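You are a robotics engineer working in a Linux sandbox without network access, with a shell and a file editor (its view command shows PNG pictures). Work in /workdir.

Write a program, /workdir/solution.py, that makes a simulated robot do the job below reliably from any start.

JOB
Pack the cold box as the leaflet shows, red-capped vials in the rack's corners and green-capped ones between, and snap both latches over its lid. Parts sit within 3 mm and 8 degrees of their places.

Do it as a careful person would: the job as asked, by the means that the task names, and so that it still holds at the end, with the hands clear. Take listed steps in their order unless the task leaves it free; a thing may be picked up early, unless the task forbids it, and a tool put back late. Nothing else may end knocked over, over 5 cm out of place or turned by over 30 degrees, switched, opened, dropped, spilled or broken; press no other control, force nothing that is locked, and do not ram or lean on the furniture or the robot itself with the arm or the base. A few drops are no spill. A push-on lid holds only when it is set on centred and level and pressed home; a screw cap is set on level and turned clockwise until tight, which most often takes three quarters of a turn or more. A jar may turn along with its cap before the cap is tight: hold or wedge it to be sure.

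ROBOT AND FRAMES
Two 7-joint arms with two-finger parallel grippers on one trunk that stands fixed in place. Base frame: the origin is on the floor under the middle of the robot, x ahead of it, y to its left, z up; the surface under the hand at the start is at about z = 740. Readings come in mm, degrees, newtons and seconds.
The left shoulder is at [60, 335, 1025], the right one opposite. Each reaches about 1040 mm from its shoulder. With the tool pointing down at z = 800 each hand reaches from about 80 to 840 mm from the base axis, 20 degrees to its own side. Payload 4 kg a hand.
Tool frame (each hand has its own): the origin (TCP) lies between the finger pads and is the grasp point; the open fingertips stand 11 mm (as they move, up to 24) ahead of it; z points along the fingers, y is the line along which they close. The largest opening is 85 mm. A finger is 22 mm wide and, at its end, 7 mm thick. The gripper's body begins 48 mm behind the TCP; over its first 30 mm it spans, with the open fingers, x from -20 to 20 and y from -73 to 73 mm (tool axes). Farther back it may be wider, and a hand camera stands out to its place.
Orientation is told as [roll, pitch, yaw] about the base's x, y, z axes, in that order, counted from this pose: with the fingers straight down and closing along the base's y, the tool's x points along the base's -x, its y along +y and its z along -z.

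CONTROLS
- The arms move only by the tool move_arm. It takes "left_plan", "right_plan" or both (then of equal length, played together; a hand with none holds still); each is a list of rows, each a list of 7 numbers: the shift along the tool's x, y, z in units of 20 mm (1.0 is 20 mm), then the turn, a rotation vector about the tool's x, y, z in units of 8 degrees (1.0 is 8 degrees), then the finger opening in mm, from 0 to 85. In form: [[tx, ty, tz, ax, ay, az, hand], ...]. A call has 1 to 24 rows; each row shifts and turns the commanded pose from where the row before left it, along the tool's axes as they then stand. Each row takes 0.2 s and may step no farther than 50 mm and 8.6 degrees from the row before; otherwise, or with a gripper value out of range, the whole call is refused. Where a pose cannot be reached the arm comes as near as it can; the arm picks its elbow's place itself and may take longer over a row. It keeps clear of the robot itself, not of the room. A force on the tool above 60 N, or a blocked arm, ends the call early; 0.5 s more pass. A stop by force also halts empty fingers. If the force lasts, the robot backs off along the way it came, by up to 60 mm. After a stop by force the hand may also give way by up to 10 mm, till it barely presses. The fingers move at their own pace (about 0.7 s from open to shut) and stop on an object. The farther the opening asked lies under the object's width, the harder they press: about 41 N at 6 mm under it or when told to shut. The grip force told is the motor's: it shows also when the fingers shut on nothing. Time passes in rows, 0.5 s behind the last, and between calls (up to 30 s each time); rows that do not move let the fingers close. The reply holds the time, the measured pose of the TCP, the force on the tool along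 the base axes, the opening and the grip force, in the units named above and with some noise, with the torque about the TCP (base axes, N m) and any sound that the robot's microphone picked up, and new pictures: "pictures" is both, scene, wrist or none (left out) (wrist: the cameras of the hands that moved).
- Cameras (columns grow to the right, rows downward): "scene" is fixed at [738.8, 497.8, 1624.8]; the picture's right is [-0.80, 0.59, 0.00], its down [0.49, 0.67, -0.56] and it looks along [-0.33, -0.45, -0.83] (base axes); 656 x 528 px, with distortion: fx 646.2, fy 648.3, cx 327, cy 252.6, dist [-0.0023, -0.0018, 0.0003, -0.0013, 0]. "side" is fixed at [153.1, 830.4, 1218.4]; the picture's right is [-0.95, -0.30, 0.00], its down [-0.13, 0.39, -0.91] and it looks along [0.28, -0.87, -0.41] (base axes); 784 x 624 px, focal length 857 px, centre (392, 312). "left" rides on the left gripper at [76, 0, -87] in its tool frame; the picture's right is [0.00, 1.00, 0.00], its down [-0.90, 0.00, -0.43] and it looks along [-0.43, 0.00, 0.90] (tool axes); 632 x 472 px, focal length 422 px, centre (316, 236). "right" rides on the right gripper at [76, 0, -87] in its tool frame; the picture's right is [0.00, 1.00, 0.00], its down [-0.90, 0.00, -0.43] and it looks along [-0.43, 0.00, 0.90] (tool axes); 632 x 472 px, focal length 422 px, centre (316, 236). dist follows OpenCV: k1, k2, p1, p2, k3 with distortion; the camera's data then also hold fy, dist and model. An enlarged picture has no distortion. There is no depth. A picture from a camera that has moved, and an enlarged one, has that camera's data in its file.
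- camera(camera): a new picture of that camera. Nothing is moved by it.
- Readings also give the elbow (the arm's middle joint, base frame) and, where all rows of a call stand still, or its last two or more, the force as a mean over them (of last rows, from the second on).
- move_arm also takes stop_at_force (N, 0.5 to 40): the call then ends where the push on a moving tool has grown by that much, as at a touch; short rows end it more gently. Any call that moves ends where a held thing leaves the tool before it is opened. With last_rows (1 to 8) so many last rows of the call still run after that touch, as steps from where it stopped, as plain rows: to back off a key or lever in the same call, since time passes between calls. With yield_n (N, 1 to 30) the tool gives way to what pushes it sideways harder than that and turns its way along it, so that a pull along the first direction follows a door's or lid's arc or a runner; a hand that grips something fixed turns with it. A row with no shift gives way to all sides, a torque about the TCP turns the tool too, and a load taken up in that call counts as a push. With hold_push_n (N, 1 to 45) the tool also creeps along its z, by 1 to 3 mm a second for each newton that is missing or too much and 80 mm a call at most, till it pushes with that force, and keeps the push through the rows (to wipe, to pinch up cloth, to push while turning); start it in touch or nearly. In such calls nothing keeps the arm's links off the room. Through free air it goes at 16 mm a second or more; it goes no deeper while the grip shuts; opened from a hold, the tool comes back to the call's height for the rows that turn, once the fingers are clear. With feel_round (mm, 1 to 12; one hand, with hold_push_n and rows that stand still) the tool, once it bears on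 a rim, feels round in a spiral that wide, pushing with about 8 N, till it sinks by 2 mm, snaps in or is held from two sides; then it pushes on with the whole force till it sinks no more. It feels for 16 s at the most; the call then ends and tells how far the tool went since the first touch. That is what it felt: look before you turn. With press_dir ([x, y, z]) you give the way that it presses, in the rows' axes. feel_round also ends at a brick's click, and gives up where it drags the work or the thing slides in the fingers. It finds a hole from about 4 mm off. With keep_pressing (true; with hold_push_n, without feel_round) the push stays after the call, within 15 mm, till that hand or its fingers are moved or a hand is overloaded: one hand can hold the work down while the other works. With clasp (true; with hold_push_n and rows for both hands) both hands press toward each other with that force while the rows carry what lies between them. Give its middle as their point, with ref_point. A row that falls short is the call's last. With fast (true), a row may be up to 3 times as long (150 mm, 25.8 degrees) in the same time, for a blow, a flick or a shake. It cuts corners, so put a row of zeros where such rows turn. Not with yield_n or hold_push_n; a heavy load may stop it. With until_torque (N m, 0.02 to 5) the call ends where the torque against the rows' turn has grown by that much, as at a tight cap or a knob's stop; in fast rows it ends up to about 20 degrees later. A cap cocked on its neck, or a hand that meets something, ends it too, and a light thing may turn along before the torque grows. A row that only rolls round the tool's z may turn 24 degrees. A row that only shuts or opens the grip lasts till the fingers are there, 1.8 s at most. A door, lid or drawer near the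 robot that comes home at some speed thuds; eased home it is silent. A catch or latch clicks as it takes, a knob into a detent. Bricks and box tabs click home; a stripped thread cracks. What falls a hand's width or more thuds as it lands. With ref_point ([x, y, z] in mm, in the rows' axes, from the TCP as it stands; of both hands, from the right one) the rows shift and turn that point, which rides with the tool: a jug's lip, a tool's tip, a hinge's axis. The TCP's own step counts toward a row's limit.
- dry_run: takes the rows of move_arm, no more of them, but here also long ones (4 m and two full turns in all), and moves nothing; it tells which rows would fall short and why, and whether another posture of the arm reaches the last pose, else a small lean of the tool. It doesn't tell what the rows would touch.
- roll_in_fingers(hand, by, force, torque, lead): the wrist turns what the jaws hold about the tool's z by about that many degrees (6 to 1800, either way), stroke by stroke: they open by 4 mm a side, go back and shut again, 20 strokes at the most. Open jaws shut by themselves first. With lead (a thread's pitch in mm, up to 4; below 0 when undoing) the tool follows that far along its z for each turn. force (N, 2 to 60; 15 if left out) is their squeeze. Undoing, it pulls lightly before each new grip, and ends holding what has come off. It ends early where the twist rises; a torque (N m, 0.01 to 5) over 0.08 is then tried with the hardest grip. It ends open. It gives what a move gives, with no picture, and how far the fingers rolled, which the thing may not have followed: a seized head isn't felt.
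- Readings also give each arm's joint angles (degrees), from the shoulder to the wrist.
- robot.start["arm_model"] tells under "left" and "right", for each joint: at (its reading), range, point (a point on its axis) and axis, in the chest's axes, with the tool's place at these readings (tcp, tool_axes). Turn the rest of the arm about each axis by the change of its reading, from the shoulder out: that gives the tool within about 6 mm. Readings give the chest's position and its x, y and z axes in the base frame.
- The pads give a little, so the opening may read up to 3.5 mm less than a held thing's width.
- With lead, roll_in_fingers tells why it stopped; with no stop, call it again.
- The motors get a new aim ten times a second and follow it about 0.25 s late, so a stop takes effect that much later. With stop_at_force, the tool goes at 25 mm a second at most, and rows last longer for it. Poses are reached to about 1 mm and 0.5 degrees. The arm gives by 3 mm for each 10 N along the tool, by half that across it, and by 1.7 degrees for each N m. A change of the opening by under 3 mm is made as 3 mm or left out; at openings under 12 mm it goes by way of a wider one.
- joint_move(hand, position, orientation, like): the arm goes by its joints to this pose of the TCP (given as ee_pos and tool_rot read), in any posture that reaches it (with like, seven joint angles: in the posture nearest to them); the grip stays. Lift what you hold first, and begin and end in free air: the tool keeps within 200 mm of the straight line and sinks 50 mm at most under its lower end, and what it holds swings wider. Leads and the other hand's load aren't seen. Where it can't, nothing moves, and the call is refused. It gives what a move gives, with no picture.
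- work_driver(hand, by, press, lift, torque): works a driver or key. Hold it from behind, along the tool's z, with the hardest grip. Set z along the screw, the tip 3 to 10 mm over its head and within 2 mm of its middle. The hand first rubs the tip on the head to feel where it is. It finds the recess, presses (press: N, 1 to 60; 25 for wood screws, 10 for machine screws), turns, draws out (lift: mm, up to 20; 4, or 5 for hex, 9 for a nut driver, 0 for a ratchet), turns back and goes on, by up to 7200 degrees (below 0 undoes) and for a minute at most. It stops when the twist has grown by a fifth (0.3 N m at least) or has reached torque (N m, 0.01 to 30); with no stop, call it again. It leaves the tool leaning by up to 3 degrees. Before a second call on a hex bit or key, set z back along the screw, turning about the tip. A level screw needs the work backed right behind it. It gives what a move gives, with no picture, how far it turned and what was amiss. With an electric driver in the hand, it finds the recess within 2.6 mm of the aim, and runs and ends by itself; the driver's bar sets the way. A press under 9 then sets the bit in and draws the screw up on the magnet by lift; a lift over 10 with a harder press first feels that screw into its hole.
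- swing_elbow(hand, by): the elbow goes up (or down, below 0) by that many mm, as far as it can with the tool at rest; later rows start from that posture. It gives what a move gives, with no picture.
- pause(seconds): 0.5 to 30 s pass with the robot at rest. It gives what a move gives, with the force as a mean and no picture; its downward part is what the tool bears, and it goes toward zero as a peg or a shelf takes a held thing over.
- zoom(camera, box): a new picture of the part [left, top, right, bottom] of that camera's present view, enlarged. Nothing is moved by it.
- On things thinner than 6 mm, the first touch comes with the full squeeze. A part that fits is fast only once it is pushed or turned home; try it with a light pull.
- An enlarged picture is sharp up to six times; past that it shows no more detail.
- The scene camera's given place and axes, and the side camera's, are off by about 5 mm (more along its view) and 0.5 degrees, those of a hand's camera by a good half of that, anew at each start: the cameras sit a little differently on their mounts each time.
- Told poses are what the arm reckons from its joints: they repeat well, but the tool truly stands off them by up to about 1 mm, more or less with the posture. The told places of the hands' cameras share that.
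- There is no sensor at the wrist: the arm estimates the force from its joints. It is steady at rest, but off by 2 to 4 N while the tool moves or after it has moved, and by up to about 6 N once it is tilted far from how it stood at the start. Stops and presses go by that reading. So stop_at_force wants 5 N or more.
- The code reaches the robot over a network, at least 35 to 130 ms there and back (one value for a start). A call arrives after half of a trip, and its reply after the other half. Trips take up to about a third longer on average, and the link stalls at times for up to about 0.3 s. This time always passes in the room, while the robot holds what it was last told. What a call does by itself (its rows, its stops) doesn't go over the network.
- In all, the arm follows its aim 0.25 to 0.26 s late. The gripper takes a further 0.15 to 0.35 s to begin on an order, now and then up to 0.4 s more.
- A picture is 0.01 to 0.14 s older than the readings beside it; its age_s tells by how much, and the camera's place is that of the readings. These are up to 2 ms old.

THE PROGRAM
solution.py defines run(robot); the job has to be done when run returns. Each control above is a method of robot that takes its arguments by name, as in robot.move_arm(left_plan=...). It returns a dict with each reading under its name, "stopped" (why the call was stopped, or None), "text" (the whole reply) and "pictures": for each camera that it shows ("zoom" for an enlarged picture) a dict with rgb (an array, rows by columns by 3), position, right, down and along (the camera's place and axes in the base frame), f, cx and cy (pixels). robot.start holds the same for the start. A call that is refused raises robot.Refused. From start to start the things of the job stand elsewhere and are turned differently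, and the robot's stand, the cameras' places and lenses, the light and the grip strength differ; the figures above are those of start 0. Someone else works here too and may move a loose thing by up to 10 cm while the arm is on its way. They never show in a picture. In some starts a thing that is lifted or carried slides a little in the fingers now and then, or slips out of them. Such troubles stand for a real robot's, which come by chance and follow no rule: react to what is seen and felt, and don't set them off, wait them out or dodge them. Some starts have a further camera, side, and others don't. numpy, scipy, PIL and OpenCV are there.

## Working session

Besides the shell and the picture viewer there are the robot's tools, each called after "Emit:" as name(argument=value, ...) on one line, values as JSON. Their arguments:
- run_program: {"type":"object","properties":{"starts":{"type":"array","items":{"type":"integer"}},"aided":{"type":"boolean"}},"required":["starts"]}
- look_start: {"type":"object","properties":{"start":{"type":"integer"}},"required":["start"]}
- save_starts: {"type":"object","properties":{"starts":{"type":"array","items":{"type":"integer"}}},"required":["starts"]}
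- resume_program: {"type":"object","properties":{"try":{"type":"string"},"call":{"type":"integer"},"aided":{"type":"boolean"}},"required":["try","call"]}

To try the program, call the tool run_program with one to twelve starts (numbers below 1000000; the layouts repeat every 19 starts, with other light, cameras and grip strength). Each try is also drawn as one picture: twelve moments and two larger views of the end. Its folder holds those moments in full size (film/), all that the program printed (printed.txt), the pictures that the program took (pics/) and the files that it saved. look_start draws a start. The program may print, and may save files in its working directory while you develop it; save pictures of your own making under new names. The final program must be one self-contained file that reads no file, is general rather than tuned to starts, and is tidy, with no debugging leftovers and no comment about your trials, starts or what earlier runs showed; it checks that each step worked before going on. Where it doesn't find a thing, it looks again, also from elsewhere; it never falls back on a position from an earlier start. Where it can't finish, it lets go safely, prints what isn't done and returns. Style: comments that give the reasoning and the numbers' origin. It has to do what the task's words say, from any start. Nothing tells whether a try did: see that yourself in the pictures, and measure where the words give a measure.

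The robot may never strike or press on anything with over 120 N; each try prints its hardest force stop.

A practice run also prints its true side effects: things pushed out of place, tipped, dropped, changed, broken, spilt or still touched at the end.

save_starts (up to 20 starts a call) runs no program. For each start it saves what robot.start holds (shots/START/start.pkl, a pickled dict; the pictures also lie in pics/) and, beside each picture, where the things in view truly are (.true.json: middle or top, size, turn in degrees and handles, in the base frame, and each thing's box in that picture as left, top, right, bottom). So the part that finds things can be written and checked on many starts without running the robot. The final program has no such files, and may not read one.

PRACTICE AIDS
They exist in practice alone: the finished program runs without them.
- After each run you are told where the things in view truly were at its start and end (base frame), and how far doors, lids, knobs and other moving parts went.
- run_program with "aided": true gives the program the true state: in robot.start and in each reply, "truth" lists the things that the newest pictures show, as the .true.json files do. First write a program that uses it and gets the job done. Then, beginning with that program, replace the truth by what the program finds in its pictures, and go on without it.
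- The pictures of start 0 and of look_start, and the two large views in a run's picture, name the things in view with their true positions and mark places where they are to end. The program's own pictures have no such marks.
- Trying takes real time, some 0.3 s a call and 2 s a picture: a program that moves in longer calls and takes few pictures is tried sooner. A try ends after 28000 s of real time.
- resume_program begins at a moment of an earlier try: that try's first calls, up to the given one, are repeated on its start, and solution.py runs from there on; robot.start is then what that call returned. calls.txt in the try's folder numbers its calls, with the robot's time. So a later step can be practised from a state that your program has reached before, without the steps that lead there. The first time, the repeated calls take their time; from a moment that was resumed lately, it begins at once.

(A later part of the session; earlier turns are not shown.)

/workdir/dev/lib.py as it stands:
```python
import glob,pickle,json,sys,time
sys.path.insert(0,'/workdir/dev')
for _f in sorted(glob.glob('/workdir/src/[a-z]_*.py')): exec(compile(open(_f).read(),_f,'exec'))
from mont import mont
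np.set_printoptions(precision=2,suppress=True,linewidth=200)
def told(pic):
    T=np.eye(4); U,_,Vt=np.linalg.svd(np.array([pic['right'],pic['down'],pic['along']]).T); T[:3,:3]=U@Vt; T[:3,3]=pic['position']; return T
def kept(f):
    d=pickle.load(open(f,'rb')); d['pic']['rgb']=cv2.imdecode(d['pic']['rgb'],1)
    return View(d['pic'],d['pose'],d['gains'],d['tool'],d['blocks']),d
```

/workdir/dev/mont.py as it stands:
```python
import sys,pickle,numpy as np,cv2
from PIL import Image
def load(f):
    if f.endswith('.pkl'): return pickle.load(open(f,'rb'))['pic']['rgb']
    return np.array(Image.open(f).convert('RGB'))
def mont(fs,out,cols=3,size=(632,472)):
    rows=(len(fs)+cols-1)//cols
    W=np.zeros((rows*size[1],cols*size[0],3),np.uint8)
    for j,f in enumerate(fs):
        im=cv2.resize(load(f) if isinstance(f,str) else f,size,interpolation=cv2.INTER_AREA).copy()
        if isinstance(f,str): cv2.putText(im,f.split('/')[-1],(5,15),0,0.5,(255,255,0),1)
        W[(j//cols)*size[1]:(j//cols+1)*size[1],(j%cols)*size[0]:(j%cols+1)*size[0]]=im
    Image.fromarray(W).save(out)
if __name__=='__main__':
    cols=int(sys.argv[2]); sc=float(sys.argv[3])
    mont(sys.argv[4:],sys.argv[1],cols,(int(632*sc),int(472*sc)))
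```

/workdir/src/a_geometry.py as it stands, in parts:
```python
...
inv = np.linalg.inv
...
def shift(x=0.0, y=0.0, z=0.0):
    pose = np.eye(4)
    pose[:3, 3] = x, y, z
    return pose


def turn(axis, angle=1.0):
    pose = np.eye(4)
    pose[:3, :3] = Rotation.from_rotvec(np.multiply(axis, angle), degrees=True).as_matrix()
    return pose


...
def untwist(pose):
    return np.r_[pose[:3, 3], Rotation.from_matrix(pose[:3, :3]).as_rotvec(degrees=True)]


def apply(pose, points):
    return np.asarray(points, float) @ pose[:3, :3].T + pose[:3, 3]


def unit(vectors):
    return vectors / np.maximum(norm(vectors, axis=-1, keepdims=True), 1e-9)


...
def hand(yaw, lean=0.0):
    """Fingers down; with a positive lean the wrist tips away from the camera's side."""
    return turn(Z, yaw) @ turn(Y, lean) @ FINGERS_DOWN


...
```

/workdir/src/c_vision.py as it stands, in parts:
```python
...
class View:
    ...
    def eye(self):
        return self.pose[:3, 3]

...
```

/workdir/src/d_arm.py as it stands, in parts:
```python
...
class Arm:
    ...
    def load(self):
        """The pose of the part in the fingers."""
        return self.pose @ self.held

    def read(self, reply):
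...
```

```bash
cd /workdir && python3 - <<'E'
import pickle,numpy as np
s=pickle.load(open('shots/0/start.pkl','rb'))
print(s.keys())
import pprint
pprint.pprint(s['arm_model']['right'])
print(s['text'][:1500] if 'text' in s else '')
E
```

```text
dict_keys(['stopped', 'text', 't', 'left_ee_pos', 'left_tool_rot', 'left_contact_force', 'left_moment', 'left_opening', 'left_gripper_force', 'left_joint angles', 'left_elbow', 'right_ee_pos', 'right_tool_rot', 'right_contact_force', 'right_moment', 'right_opening', 'right_gripper_force', 'right_joint angles', 'right_elbow', 'chest position', 'chest axes', 'pictures', 'arm_model'])
{'at': [-6.35, 29.36, -41.93, 75.92, 19.34, 81.81, 145.44],
 'axis': [[0.0, 0.0, 1.0],
          [0.1105, 0.9939, 0.0],
          [-0.4873, 0.0542, -0.8716],
          [-0.4966, 0.8038, 0.3276],
          [-0.8153, -0.5615, 0.1418],
          [-0.5672, 0.8236, -0.0002],
          [-0.0008, -0.0003, 1.0]],
 'point': [[60.0, -330.0, -128.4],
           [59.4, -335.3, 0.0],
           [161.2, -353.1, 183.4],
           [260.6, -359.4, 368.8],
           [427.3, -237.2, 341.4],
           [513.6, -177.6, 326.3],
           [513.6, -177.4, 158.9]],
 'range': [[-175.0, 175.0],
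           [-126.0, 126.0],
           [-175.0, 175.0],
           [2.0, 145.0],
           [-175.0, 175.0],
           [-117.0, 117.0],
           [-175.0, 175.0]],
 'slides': [False, False, False, False, False, False, False],
 'tcp': [513.7, -177.4, 16.8],
 'tool_axes': [[-1.0, 0.0001, -0.0008],
               [0.0001, 1.0, 0.0003],
               [0.0008, 0.0003, -1.0]]}
t: 0.0
left_ee_pos: [420.0, 187.2, 1070.8]
left_tool_rot: [0.0, 0.0, 0.0]
left_contact_force: [0.0, 0.0, 0.0]
left_moment: [0.0, 0.0, 0.0]
left_opening: 85.1
left_gripper_force: 0.1
left_joint angles: [-4.0, 13.3, -32.5, 89.0, 7.2, 79.8, 151.0]
left_elbow: [153.1, 342.9, 1434.7]
right_ee_pos: [513.7, -177.4, 1041.7]
right_tool_rot: [0.0, 0.0, 0.0]
right_contact_force: [0.0, 0.0, 0.0]
right_moment: [0.0, 0.0, 0.0]
right_opening: 85.1
right_gripper_force: 0.1
right_joint angles: [-6.3, 29.4, -41.9, 75.9, 19.3, 81.8, 145.4]
right_elbow: [261.0, -358.9, 1394.1]
chest position: [0.0, -0.0, 1024.9]
chest axes: [[1.0, 0.0, 0.0], [0.0, 1.0, 0.0], [0.0, 0.0, 1.0]]
```

```bash
cd /workdir && python3 - <<'E'
import json,glob
for s in range(19):
    f=glob.glob(f'shots/{s}/pics/*scene*.true.json') or glob.glob(f'shots/{s}/*scene*.true.json')
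    d=json.load(open(f[0]))
    things=d['things'] if isinstance(d,dict) else d
    if s==0: print([t['name'] for t in things]); print(things[0])
    out=[]
    for t in things:
        if any(k in t['name'] for k in ('cold box','logger','lid','cover','rack')) : out.append((t['name'][-8:], [round(v) for v in (t.get('centre') or t.get('middle') or t.get('top'))[:2]]))
    print(s,out)
E
cat runs/015_start11/printed.txt | tail -3; tail -12 runs/015_start11/joints.txt; tail -5 runs/015_start11/log.txt
```

```text
['blue cold box', 'coolant pack', 'coolant pack', 'coolant pack', 'coolant pack', 'white vial rack', 'red-capped vial', 'green-capped vial', 'red-capped vial', 'green-capped vial', 'green-capped vial', 'red-capped vial', 'green-capped vial', 'red-capped vial', 'grey inner cover', 'yellow temperature logger']
{'name': 'blue cold box', 'centre': [525.0, 16.0, 805.0], 'size': [184.0, 166.0, 115.0], 'yaw': -89.0, 'tilt': 0, 'foot_top_z': [748.0, 863.0], 'box': [164, 190, 325, 361]}
0 [('cold box', [525, 16]), ('ial rack', [367, 15]), ('er cover', [511, 210]), ('e logger', [350, -269])]
1 [('cold box', [432, -42]), ('ial rack', [275, -50]), ('er cover', [492, 268]), ('e logger', [306, -348])]
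2 [('cold box', [475, -70]), ('ial rack', [317, -71]), ('er cover', [491, 231]), ('e logger', [309, -385])]
3 [('cold box', [538, 8]), ('ial rack', [380, 7]), ('er cover', [565, 286]), ('e logger', [358, -249])]
4 [('cold box', [483, 64]), ('ial rack', [326, 74]), ('er cover', [537, 381]), ('e logger', [300, -199])]
5 [('cold box', [528, 30]), ('ial rack', [380, 18]), ('er cover', [570, 363]), ('e logger', [361, -251])]
6 [('cold box', [582, 30]), ('ial rack', [424, 30]), ('er cover', [628, 262]), ('e logger', [419, -158])]
7 [('cold box', [482, -120]), ('ial rack', [324, -120]), ('er cover', [481, 73]), ('e logger', [299, -411])]
8 [('cold box', [482, -20]), ('ial rack', [324, -20]), ('er cover', [507, 264]), ('e logger', [287, -231])]
9 [('cold box', [480, -73]), ('ial rack', [322, -74]), ('er cover', [517, 137]), ('e logger', [346, -355])]
10 [('cold box', [622, 8]), ('ial rack', [464, 3]), ('er cover', [657, 321]), ('e logger', [477, -283])]
11 [('cold box', [539, 24]), ('ial rack', [381, 33]), ('er cover', [587, 296]), ('e logger', [362, -238])]
12 [('cold box', [529, 83]), ('ial rack', [371, 77]), ('er cover', [582, 392]), ('e logger', [375, -176])]
13 [('cold box', [482, -20]), ('ial rack', [324, -20]), ('er cover', [488, 259]), ('e logger', [295, -216])]
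14 [('cold box', [432, 30]), ('ial rack', [274, 30]), ('er cover', [446, 368]), ('e logger', [268, -230])]
15 [('cold box', [527, -75]), ('ial rack', [369, -78]), ('er cover', [558, 152]), ('e logger', [344, -273])]
16 [('cold box', [533, 4]), ('ial rack', [375, 7]), ('er cover', [575, 260]), ('e logger', [341, -226])]
17 [('cold box', [428, -109]), ('ial rack', [270, -114]), ('er cover', [422, 206]), ('e logger', [308, -397])]
18 [('cold box', [531, -86]), ('ial rack', [373, -85]), ('er cover', [573, 115]), ('e logger', [346, -342])]
Not done: the right arm was stopped: stopped in row 5 (right hand): the arm was blocked (upper arm on something outside); the commanded pose is now the measured one
637.9 right 539.0 25.0 918.0 -90 310.0 -169.0 1323.0 34.0 45.0 -6.0 63.0 4.0 72.0 51.0
638.7 right 540.0 24.0 918.0 -90 310.0 -170.0 1323.0 34.0 45.0 -6.0 63.0 4.0 72.0 51.0
639.4 right 539.0 26.0 919.0 -90 310.0 -169.0 1323.0 34.0 45.0 -6.0 63.0 4.0 72.0 51.0
640.2 right 540.0 25.0 918.0 -90 310.0 -170.0 1323.0 34.0 45.0 -6.0 63.0 4.0 72.0 51.0
641.4 right 540.0 25.0 910.0 -90 312.0 -168.0 1320.0 34.0 46.0 -6.0 64.0 4.0 71.0 51.0
642.5 right 540.0 25.0 909.0 -90 312.0 -168.0 1320.0 34.0 46.0 -6.0 64.0 4.0 71.0 51.0
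643.9 right 539.0 25.0 938.0 -90 304.0 -169.0 1328.0 34.0 44.0 -4.0 61.0 3.0 75.0 52.0
644.6 right 539.0 25.0 938.0 -90 304.0 -169.0 1328.0 34.0 44.0 -4.0 61.0 3.0 75.0 52.0
646.6 right 531.0 -157.0 933.0 -93 269.0 -324.0 1390.0 3.0 30.0 -12.0 91.0 -10.0 56.0 79.0
648.4 right 529.0 -164.0 924.0 -93 288.0 -424.0 1365.0 -21.0 36.0 -26.0 99.0 -33.0 50.0 110.0
649.6 right 529.0 -164.0 924.0 -93 289.0 -395.0 1372.0 -14.0 35.0 -16.0 99.0 -40.0 54.0 115.0
651.9 right 528.0 -164.0 914.0 -93 328.0 -472.0 1316.0 -27.0 46.0 -22.0 102.0 -55.0 59.0 138.0
[404 640s] settled 5 [-0.5  0.1  0.3] [ 0.1  0.  -0.1]
[405 641s] lowered [ 0.4 -0.2 -0.   0.  -0.1 -0.1] [-0.3 -0.5  1. ]
[408 645s] placed [ 0.3  0.   0.   0.   0.  -0.2] [1.0, 87.0, 0.11]
[410 650s] elbow right -75 -46 [-14.  35. -16.  99. -40.  54. 115.]
[411 652s] STOP stopped in row 5 (right hand): the arm was blocked (upper arm on something outside); the commanded pose is now the measured one [] [ 528.3 -164.   913.8] [ 1.1  4.1 -0.2] 0.0
```

```bash
cd /workdir && cat > dev/kin.py <<'E'
exec(open('/workdir/dev/lib.py').read())
_s=pickle.load(open('/workdir/shots/0/start.pkl','rb'))
def fk(name,q):
    m=_s['arm_model'][name]; T=np.eye(4); pts=[]
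    for a,p,ax,qq in zip(m['at'],m['point'],m['axis'],q):
        pts.append(apply(T,p)+(0,0,1024.9))
        T=T@shift(*p)@turn(unit(np.array(ax)),qq-a)@shift(*-np.array(p))
    tool=shift(*m['tcp']); tool[:3,:3]=np.array(m['tool_axes']).T
    U,_,Vt=np.linalg.svd(tool[:3,:3]); tool[:3,:3]=U@Vt
    return shift(z=1024.9)@T@tool,np.array(pts)
def ik(name,pose,like,w=0.01):
    def r(q):
        e=untwist(inv(pose)@fk(name,q)[0]); return np.r_[e[:3],e[3:]*5,(q-like)*w]
    return least_squares(r,np.array(like,float)).x
E
cat > dev/t_kin.py <<'E'
exec(open('/workdir/dev/kin.py').read())
print(fk('right',[-27,46,-22,102,-55,59,138]))
for name,side in (('right',-1),('left',1)):
  for like in ([0,15,0,75,0,90,90],[-20*side*-1*-1,35,-30*side,100,50*side,75,90+20*-side],[-25*side,40,-40*side,100,45*side,80,90]):
    print(name,like)
    for bx,by in ((430,30),(430,-110),(530,85),(530,-90),(625,10),(482,-120)):
        out=[]
        for up in (260,41):
            pose=shift(bx,by+side*155,748+up)@hand(90*side,65)@shift(-11,0,-24.5)
            q=ik(name,pose,np.array(like,float) if up==260 else q)
            T,p=fk(name,q); out+=[q.round(), 'elbow',p[3].round(),'side',round((p[3][1]-by)*side),'wrist',round((p[5][1]-by)*side)]
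        print('  ',bx,by,*out)
E
python3 dev/t_kin.py
```

```text
(array([[   0.01,    1.  ,    0.05,  530.75],
       [   0.49,   -0.05,    0.87, -161.8 ],
       [   0.87,    0.02,   -0.49,  919.59],
       [   0.  ,    0.  ,    0.  ,    1.  ]]), array([[  60.  , -330.  ,  896.5 ],
       [  57.57, -334.75, 1024.9 ],
       [ 189.5 , -409.18, 1171.08],
       [ 325.56, -471.91, 1318.89],
       [ 450.68, -443.22, 1154.59],
       [ 513.74, -431.63, 1070.23],
       [ 523.03, -285.66,  988.81]]))
right [0, 15, 0, 75, 0, 90, 90]
   430 30 [-20.  29.  -6. 116. -62.  76. 144.] elbow [ 248. -404. 1394.] side 434 wrist 462 [-20.  61.  -5. 116. -71.  61. 175.] elbow [ 403. -458. 1232.] side 488 wrist 462
   430 -110 [-37.  34.  -6. 105. -48.  89. 145.] elbow [ 244. -477. 1374.] side 367 wrist 462 [-37.  62.  -5. 105. -50.  70. 166.] elbow [ 353. -556. 1225.] side 446 wrist 462
   530 85 [-16.  38. -15.  98. -62.  69. 130.] elbow [ 306. -406. 1358.] side 491 wrist 462 [-16.  64. -15.  99. -67.  57. 156.] elbow [ 423. -437. 1210.] side 522 wrist 462
   530 -90 [-33.  42. -13.  88. -49.  86. 132.] elbow [ 293. -490. 1336.] side 400 wrist 462 [-32.  66. -12.  89. -49.  71. 151.] elbow [ 381. -541. 1197.] side 451 wrist 462
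   625 10 [-23.  50. -21.  74. -50.  77. 118.] elbow [ 353. -460. 1297.] side 470 wrist 462 [-22.  71. -19.  74. -50.  66. 137.] elbow [ 426. -486. 1161.] side 496 wrist 462
   482 -120 [-37.  39. -10.  94. -48.  89. 138.] elbow [ 268. -494. 1352.] side 374 wrist 462 [-36.  64.  -8.  95. -47.  72. 157.] elbow [ 362. -558. 1210.] side 438 wrist 462
right [20, 35, 30, 100, -50, 75, 110]
   430 30 [  3.  30.  25. 117. -68.  89. 150.] elbow [ 271. -326. 1389.] side 356 wrist 462 [ -1.  62.  20. 117. -80.  82. 181.] elbow [ 431. -345. 1222.] side 375 wrist 462
   430 -110 [-16.  35.  26. 105. -55. 102. 155.] elbow [ 294. -403. 1367.] side 293 wrist 462 [-19.  63.  21. 106. -63.  87. 178.] elbow [ 414. -459. 1213.] side 349 wrist 462
   530 85 [  7.  37.  20.  99. -75.  86. 137.] elbow [ 316. -304. 1358.] side 389 wrist 462 [  5.  63.  16. 100. -84.  81. 163.] elbow [ 436. -305. 1211.] side 390 wrist 462
   530 -90 [-12.  42.  22.  89. -63. 102. 142.] elbow [ 338. -397. 1334.] side 307 wrist 462 [-14.  66.  19.  89. -68.  90. 162.] elbow [ 433. -430. 1193.] side 340 wrist 462
   625 10 [ -3.  48.  17.  75. -72.  95. 128.] elbow [ 375. -355. 1303.] side 365 wrist 462 [ -5.  70.  15.  75. -76.  86. 147.] elbow [ 454. -367. 1169.] side 377 wrist 462
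   482 -120 [-16.  40.  24.  95. -58. 103. 149.] elbow [ 319. -411. 1346.] side 291 wrist 462 [-18.  65.  20.  96. -64.  90. 169.] elbow [ 421. -456. 1201.] side 336 wrist 462
right [25, 40, 40, 100, -45, 80, 90]
   430 30 [  7.  31.  31. 117. -69.  93. 151.] elbow [ 277. -309. 1385.] side 339 wrist 462 [  2.  63.  24. 117. -81.  87. 181.] elbow [ 436. -322. 1215.] side 352 wrist 462
   430 -110 [-13.  36.  30. 106. -56. 103. 156.] elbow [ 302. -393. 1363.] side 283 wrist 462 [-17.  64.  24. 106. -64.  90. 179.] elbow [ 421. -445. 1208.] side 335 wrist 462
   530 85 [ 11.  38.  27.  99. -77.  90. 138.] elbow [ 319. -284. 1353.] side 369 wrist 462 [  8.  64.  22. 100. -87.  85. 163.] elbow [ 437. -281. 1205.] side 366 wrist 462
   530 -90 [-10.  43.  26.  89. -65. 104. 143.] elbow [ 345. -385. 1330.] side 295 wrist 462 [-12.  67.  23.  89. -70.  93. 164.] elbow [ 439. -415. 1188.] side 325 wrist 462
   625 10 [ -1.  49.  22.  75. -75.  97. 128.] elbow [ 379. -341. 1299.] side 351 wrist 462 [ -2.  70.  20.  75. -79.  89. 148.] elbow [ 456. -351. 1165.] side 361 wrist 462
   482 -120 [-13.  41.  28.  95. -60. 106. 150.] elbow [ 327. -400. 1343.] side 280 wrist 462 [-16.  66.  24.  96. -66.  93. 171.] elbow [ 428. -442. 1196.] side 322 wrist 462
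left [0, 15, 0, 75, 0, 90, 90]
   430 30 [-28.  31.  -5. 112. -55.  81. 144.] elbow [ 246.  434. 1388.] side 404 wrist 462 [-28.  61.  -5. 113. -61.  64. 171.] elbow [ 383.  504. 1231.] side 474 wrist 462
   430 -110 [ -9.  28.  -7. 118. -71.  68. 143.] elbow [ 252.  366. 1398.] side 476 wrist 462 [ -8.  60.  -6. 119. -84.  60. 178.] elbow [ 422.  385. 1233.] side 495 wrist 462
   530 85 [-33.  42. -13.  89. -50.  85. 132.] elbow [ 293.  488. 1337.] side 403 wrist 462 [-32.  66. -12.  89. -49.  71. 151.] elbow [ 383.  538. 1198.] side 453 wrist 462
   530 -90 [-15.  38. -15.  98. -62.  68. 130.] elbow [ 306.  404. 1358.] side 494 wrist 462 [-15.  64. -15.  99. -68.  57. 156.] elbow [ 424.  434. 1210.] side 524 wrist 462
   625 10 [-25.  50. -20.  73. -49.  79. 118.] elbow [ 352.  469. 1294.] side 459 wrist 462 [-24.  72. -19.  73. -48.  68. 136.] elbow [ 422.  496. 1159.] side 486 wrist 462
   482 -120 [-10.  33. -12. 108. -69.  66. 136.] elbow [ 282.  375. 1379.] side 495 wrist 462 [ -9.  62. -11. 109. -79.  57. 168.] elbow [ 424.  397. 1224.] side 517 wrist 462
left [-20, 35, -30, 100, 50, 75, 70]
   430 30 [-68.  69. -88. 111.   6.  50.  80.] elbow [ 195.  697. 1181.] side 667 wrist 462 [-64.  90. -67. 111.  23.  38.  93.] elbow [ 234.  713. 1028.] side 683 wrist 462
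   430 -110 [-142.  -45. -112.  117.  -84.  114.  151.] elbow [ 291.  135. 1318.] side 245 wrist 462 [-151.  -75. -128.  118.  -99.  114.  176.] elbow [ 409.  118. 1129.] side 228 wrist 462
   530 85 [-60.  69. -79.  87.   1.  65.  89.] elbow [ 245.  673. 1184.] side 588 wrist 462 [-58.  89. -66.  88.  13.  55. 102.] elbow [ 277.  690. 1039.] side 605 wrist 462
   530 -90 [-45.  70. -84.  97.  10.  42.  72.] elbow [ 332.  614. 1175.] side 704 wrist 462 [-43.  92. -71.  98.  22.  32.  86.] elbow [ 364.  621. 1016.] side 711 wrist 462
   625 10 [-43.  71. -76.  72.   2.  65.  85.] elbow [ 343.  607. 1168.] side 597 wrist 462 [-42.  91. -68.  72.  11.  56.  99.] elbow [ 367.  618. 1025.] side 608 wrist 462
   482 -120 [-145.  -48. -116.  107.  -89.  113.  144.] elbow [ 310.  137. 1304.] side 257 wrist 462 [-151.  -75. -129.  108. -102.  112.  166.] elbow [ 410.  121. 1132.] side 241 wrist 462
left [-25, 40, -40, 100, 45, 80, 90]
   430 30 [-68.  64. -83. 111.  -2.  50.  88.] elbow [ 191.  683. 1214.] side 653 wrist 462 [-63.  87. -63. 111.  14.  37. 102.] elbow [ 244.  707. 1055.] side 677 wrist 462
   430 -110 [-50.  65. -86. 117.   6.  27.  72.] elbow [ 294.  627. 1211.] side 737 wrist 462 [-45.  89. -64. 117.  21.  14.  87.] elbow [ 352.  633. 1039.] side 743 wrist 462
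   530 85 [-59.  66. -75.  87.  -4.  65.  93.] elbow [ 245.  663. 1204.] side 578 wrist 462 [-57.  86. -63.  88.   7.  54. 106.] elbow [ 283.  685. 1058.] side 600 wrist 462
   530 -90 [-44.  67. -80.  97.   2.  41.  79.] elbow [ 327.  605. 1198.] side 695 wrist 462 [-42.  89. -67.  98.  13.  31.  93.] elbow [ 369.  616. 1036.] side 706 wrist 462
   625 10 [-43.  69. -73.  72.  -1.  65.  88.] elbow [ 341.  602. 1179.] side 592 wrist 462 [-41.  89. -66.  72.   7.  55. 102.] elbow [ 370.  614. 1037.] side 604 wrist 462
   482 -120 [-45.  66. -83. 107.   5.  32.  74.] elbow [ 323.  605. 1205.] side 725 wrist 462 [-41.  89. -66. 108.  18.  20.  88.] elbow [ 371.  613. 1036.] side 733 wrist 462
```

```bash
cd /workdir && cat > dev/t_kin.py <<'E'
exec(open('/workdir/dev/kin.py').read())
name,side='right',-1
like=[5,35,20,100,-65,90,140]
for dyaw,roll in ((0,0),(-15,0),(15,0),(0,15),(0,-15)):
    print('dyaw',dyaw,'roll',roll)
    for bx,by in ((430,30),(430,-110),(530,85),(625,10)):
        out=[]
        for o,up in ((155,260),(155,41),(105,41)):
            pose=shift(bx,by+side*o,748+up)@hand(90*side+dyaw,65)@turn(Z,roll)@shift(-11,0,-24.5)
            q=ik(name,pose,np.array(like,float) if up==260 else q)
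            T,p=fk(name,q); out+=[q.round().astype(int), round((p[3][1]-by)*side),round((p[5][1]-by)*side),'|']
        print('  ',bx,by,*out)
E
python3 dev/t_kin.py; for s in 015_start17 015_start12 014_start2 014_start10; do echo $s; grep right runs/$s/joints.txt | tail -14 | cut -d' ' -f3- ; done
```

```text
dyaw 0 roll 0
   430 30 [  1  29  22 117 -67  88 150] 364 462 | [ -3  61  17 117 -79  80 180] 386 462 | [  2  61  14 119 -85  77 180] 351 412 |
   430 -110 [-16  35  26 105 -55 101 155] 293 462 | [-19  63  21 106 -63  87 178] 349 462 | [-15  62  19 111 -67  83 179] 319 412 |
   530 85 [  6  37  19  99 -74  86 137] 393 462 | [  4  63  15 100 -84  80 162] 395 462 | [  9  63  13 100 -88  76 161] 365 412 |
   625 10 [ -3  49  18  75 -73  95 128] 361 462 | [ -4  70  16  75 -77  87 147] 372 462 | [  0  69  15  77 -80  83 147] 343 412 |
dyaw -15 roll 0
   430 30 [  2  23  25 131 -77  79 152] 360 452 | [ -3  63  19 131 -95  83 192] 384 452 | [   4   63   15  133 -103   81  192] 343 402 |
   430 -110 [-17  29  30 119 -61  94 156] 286 452 | [-22  62  23 119 -74  85 186] 364 452 | [-17  62  20 124 -80  82 189] 333 402 |
   530 85 [ 10  30  21 115 -86  75 141] 386 452 | [   6   61   17  115 -101   78  172] 379 452 | [  12   61   14  116 -108   75  172] 345 402 |
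   625 10 [  0  40  21  94 -81  83 132] 346 452 | [ -2  65  17  94 -91  79 156] 362 452 | [  2  64  15  96 -95  76 156] 331 402 |
dyaw 15 roll 0
   430 30 [  1  36  19 102 -59  97 148] 362 452 | [ -1  63  15 102 -66  84 171] 375 452 | [  3  62  13 104 -71  81 169] 344 402 |
   430 -110 [-14  41  22  92 -49 109 154] 293 452 | [-16  65  19  93 -53  92 172] 330 452 | [-11  64  17  97 -57  89 172] 300 402 |
   530 85 [  5  45  16  82 -67  97 134] 393 452 | [  4  68  14  82 -71  87 154] 393 452 | [  8  67  13  82 -74  84 152] 364 402 |
   625 10 [ -4  59  16  52 -69 109 122] 370 452 | [ -4  78  16  52 -69  99 139] 373 452 | [  0  77  15  55 -71  95 138] 343 402 |
dyaw 0 roll 15
   430 30 [  2  29  24 117 -67  89 135] 360 462 | [ -2  61  19 117 -79  81 166] 380 462 | [  3  61  15 119 -86  78 165] 345 412 |
   430 -110 [-14  35  28 106 -55 103 141] 287 462 | [-18  63  23 106 -63  89 164] 342 462 | [-13  62  21 111 -68  85 165] 311 412 |
   530 85 [  7  37  20 100 -75  86 123] 389 462 | [  5  63  16 100 -84  80 148] 391 462 | [  9  63  14 101 -89  77 147] 360 412 |
   625 10 [ -2  48  20  76 -73  96 113] 357 462 | [ -3  70  17  76 -78  88 133] 368 462 | [  1  69  16  78 -81  84 132] 338 412 |
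dyaw 0 roll -15
   430 30 [ -1  29  20 116 -67  87 164] 368 462 | [ -4  61  16 116 -78  79 194] 391 462 | [  1  61  13 118 -85  76 194] 357 412 |
   430 -110 [-17  35  23 105 -55 100 169] 299 462 | [-20  63  19 105 -62  86 191] 356 462 | [-16  62  17 110 -67  82 192] 327 412 |
   530 85 [  5  37  17  99 -74  85 152] 396 462 | [  3  63  14  99 -83  79 177] 399 462 | [  8  63  12  99 -88  75 176] 369 412 |
   625 10 [ -3  49  17  74 -72  95 142] 364 462 | [ -4  70  15  75 -76  86 162] 376 462 | [  0  69  14  77 -79  82 161] 347 412 |
015_start17
428.0 -109.0 919.0 -90 200.0 -229.0 1409.0 38.0 24.0 10.0 101.0 -5.0 55.0 64.0
428.0 -109.0 910.0 -90 204.0 -226.0 1407.0 38.0 25.0 10.0 102.0 -5.0 54.0 64.0
428.0 -109.0 909.0 -90 204.0 -225.0 1406.0 38.0 25.0 10.0 102.0 -5.0 54.0 64.0
428.0 -109.0 940.0 -90 188.0 -232.0 1413.0 39.0 22.0 12.0 99.0 -5.0 59.0 64.0
428.0 -109.0 940.0 -90 189.0 -232.0 1413.0 39.0 22.0 12.0 99.0 -5.0 59.0 64.0
433.0 -290.0 934.0 -88 190.0 -331.0 1425.0 2.0 18.0 11.0 110.0 -22.0 57.0 113.0
435.0 -297.0 924.0 -88 253.0 -395.0 1393.0 -17.0 29.0 9.0 109.0 -42.0 70.0 142.0
434.0 -300.0 913.0 -88 317.0 -490.0 1317.0 -31.0 46.0 4.0 105.0 -50.0 86.0 158.0
434.0 -300.0 914.0 -88 317.0 -489.0 1317.0 -31.0 46.0 4.0 105.0 -50.0 86.0 158.0
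432.0 -239.0 788.0 -88 387.0 -500.0 1228.0 -27.0 61.0 0.0 108.0 -58.0 70.0 170.0
432.0 -226.0 875.0 -88 345.0 -469.0 1302.0 -25.0 49.0 -0.0 112.0 -56.0 75.0 162.0
434.0 -290.0 897.0 -88 325.0 -491.0 1309.0 -30.0 47.0 3.0 106.0 -51.0 83.0 159.0
434.0 -290.0 897.0 -88 325.0 -491.0 1309.0 -30.0 48.0 3.0 106.0 -51.0 83.0 159.0
381.0 -438.0 1060.0 -90 92.0 -341.0 1444.0 -9.0 4.0 11.0 99.0 -1.0 76.0 110.0
015_start12
530.0 83.0 911.0 -90 295.0 -109.0 1295.0 44.0 50.0 7.0 54.0 -6.0 77.0 52.0
530.0 84.0 910.0 -90 294.0 -109.0 1295.0 44.0 50.0 7.0 54.0 -6.0 76.0 52.0
530.0 83.0 940.0 -90 291.0 -114.0 1302.0 44.0 49.0 7.0 51.0 -5.0 81.0 52.0
530.0 83.0 940.0 -90 291.0 -113.0 1302.0 44.0 49.0 7.0 51.0 -6.0 81.0 52.0
538.0 -99.0 934.0 -87 279.0 -268.0 1379.0 17.0 33.0 -0.0 85.0 -17.0 60.0 83.0
537.0 -105.0 924.0 -88 310.0 -358.0 1362.0 -5.0 37.0 -12.0 94.0 -41.0 55.0 113.0
538.0 -108.0 913.0 -88 363.0 -455.0 1289.0 -22.0 52.0 -24.0 97.0 -55.0 61.0 137.0
538.0 -108.0 913.0 -88 365.0 -429.0 1297.0 -17.0 50.0 -16.0 97.0 -60.0 65.0 140.0
538.0 -108.0 913.0 -88 365.0 -430.0 1297.0 -17.0 50.0 -16.0 97.0 -60.0 65.0 140.0
535.0 -47.0 788.0 -88 433.0 -415.0 1200.0 -12.0 66.0 -19.0 96.0 -66.0 53.0 152.0
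535.0 -34.0 874.0 -88 396.0 -399.0 1269.0 -11.0 55.0 -20.0 98.0 -66.0 55.0 144.0
537.0 -98.0 898.0 -88 375.0 -433.0 1284.0 -17.0 52.0 -18.0 97.0 -60.0 62.0 142.0
537.0 -98.0 898.0 -88 375.0 -433.0 1284.0 -17.0 52.0 -18.0 97.0 -60.0 62.0 142.0
461.0 -246.0 1060.0 -90 160.0 -313.0 1433.0 13.0 14.0 1.0 88.0 -0.0 78.0 79.0
014_start2
475.0 -70.0 917.0 -90 245.0 -212.0 1384.0 34.0 31.0 3.0 89.0 -2.0 60.0 59.0
476.0 -70.0 910.0 -90 247.0 -211.0 1382.0 34.0 32.0 3.0 89.0 -2.0 59.0 59.0
476.0 -70.0 909.0 -90 248.0 -211.0 1382.0 34.0 32.0 3.0 90.0 -2.0 59.0 59.0
475.0 -70.0 939.0 -90 235.0 -215.0 1390.0 35.0 30.0 4.0 87.0 -2.0 64.0 60.0
475.0 -70.0 939.0 -90 235.0 -215.0 1390.0 35.0 30.0 4.0 87.0 -2.0 64.0 60.0
476.0 -252.0 932.0 -90 220.0 -338.0 1414.0 -1.0 22.0 -0.0 103.0 -18.0 56.0 101.0
476.0 -259.0 924.0 -90 259.0 -415.0 1386.0 -22.0 31.0 -6.0 105.0 -40.0 63.0 130.0
476.0 -262.0 913.0 -90 311.0 -513.0 1308.0 -35.0 48.0 -12.0 102.0 -49.0 75.0 147.0
476.0 -262.0 913.0 -90 311.0 -513.0 1309.0 -35.0 48.0 -12.0 102.0 -49.0 75.0 147.0
475.0 -200.0 788.0 -90 382.0 -523.0 1216.0 -30.0 63.0 -15.0 105.0 -56.0 60.0 160.0
475.0 -188.0 874.0 -90 344.0 -496.0 1288.0 -29.0 52.0 -16.0 108.0 -56.0 64.0 153.0
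476.0 -251.0 897.0 -90 320.0 -512.0 1301.0 -34.0 49.0 -12.0 103.0 -50.0 73.0 149.0
476.0 -251.0 897.0 -90 320.0 -513.0 1300.0 -34.0 49.0 -12.0 103.0 -50.0 73.0 149.0
404.0 -399.0 1060.0 -90 102.0 -346.0 1443.0 -14.0 6.0 -3.0 97.0 0.0 76.0 101.0
014_start10
622.0 9.0 919.0 -86 348.0 -140.0 1265.0 34.0 55.0 10.0 42.0 -8.0 84.0 67.0
622.0 9.0 911.0 -86 349.0 -139.0 1264.0 34.0 55.0 10.0 43.0 -8.0 82.0 67.0
622.0 9.0 910.0 -86 349.0 -139.0 1263.0 34.0 55.0 10.0 43.0 -8.0 82.0 67.0
622.0 8.0 939.0 -86 348.0 -142.0 1267.0 34.0 55.0 10.0 39.0 -8.0 87.0 66.0
622.0 9.0 940.0 -86 348.0 -142.0 1267.0 34.0 55.0 10.0 39.0 -8.0 87.0 66.0
628.0 -174.0 934.0 -88 336.0 -291.0 1340.0 9.0 41.0 3.0 69.0 -18.0 69.0 92.0
628.0 -181.0 924.0 -88 361.0 -387.0 1314.0 -10.0 47.0 -9.0 73.0 -36.0 69.0 111.0
628.0 -183.0 912.0 -88 393.0 -472.0 1240.0 -22.0 60.0 -18.0 73.0 -49.0 76.0 127.0
628.0 -183.0 912.0 -88 393.0 -472.0 1240.0 -22.0 60.0 -18.0 73.0 -49.0 76.0 127.0
626.0 -122.0 789.0 -88 439.0 -454.0 1159.0 -17.0 72.0 -20.0 73.0 -51.0 64.0 135.0
627.0 -109.0 875.0 -88 415.0 -440.0 1222.0 -16.0 62.0 -20.0 76.0 -52.0 66.0 129.0
629.0 -174.0 898.0 -88 398.0 -472.0 1231.0 -22.0 61.0 -20.0 73.0 -48.0 73.0 128.0
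629.0 -173.0 898.0 -88 398.0 -472.0 1231.0 -22.0 61.0 -20.0 73.0 -48.0 73.0 128.0
520.0 -321.0 1061.0 -90 210.0 -330.0 1418.0 2.0 21.0 2.0 78.0 -1.0 81.0 89.0
```

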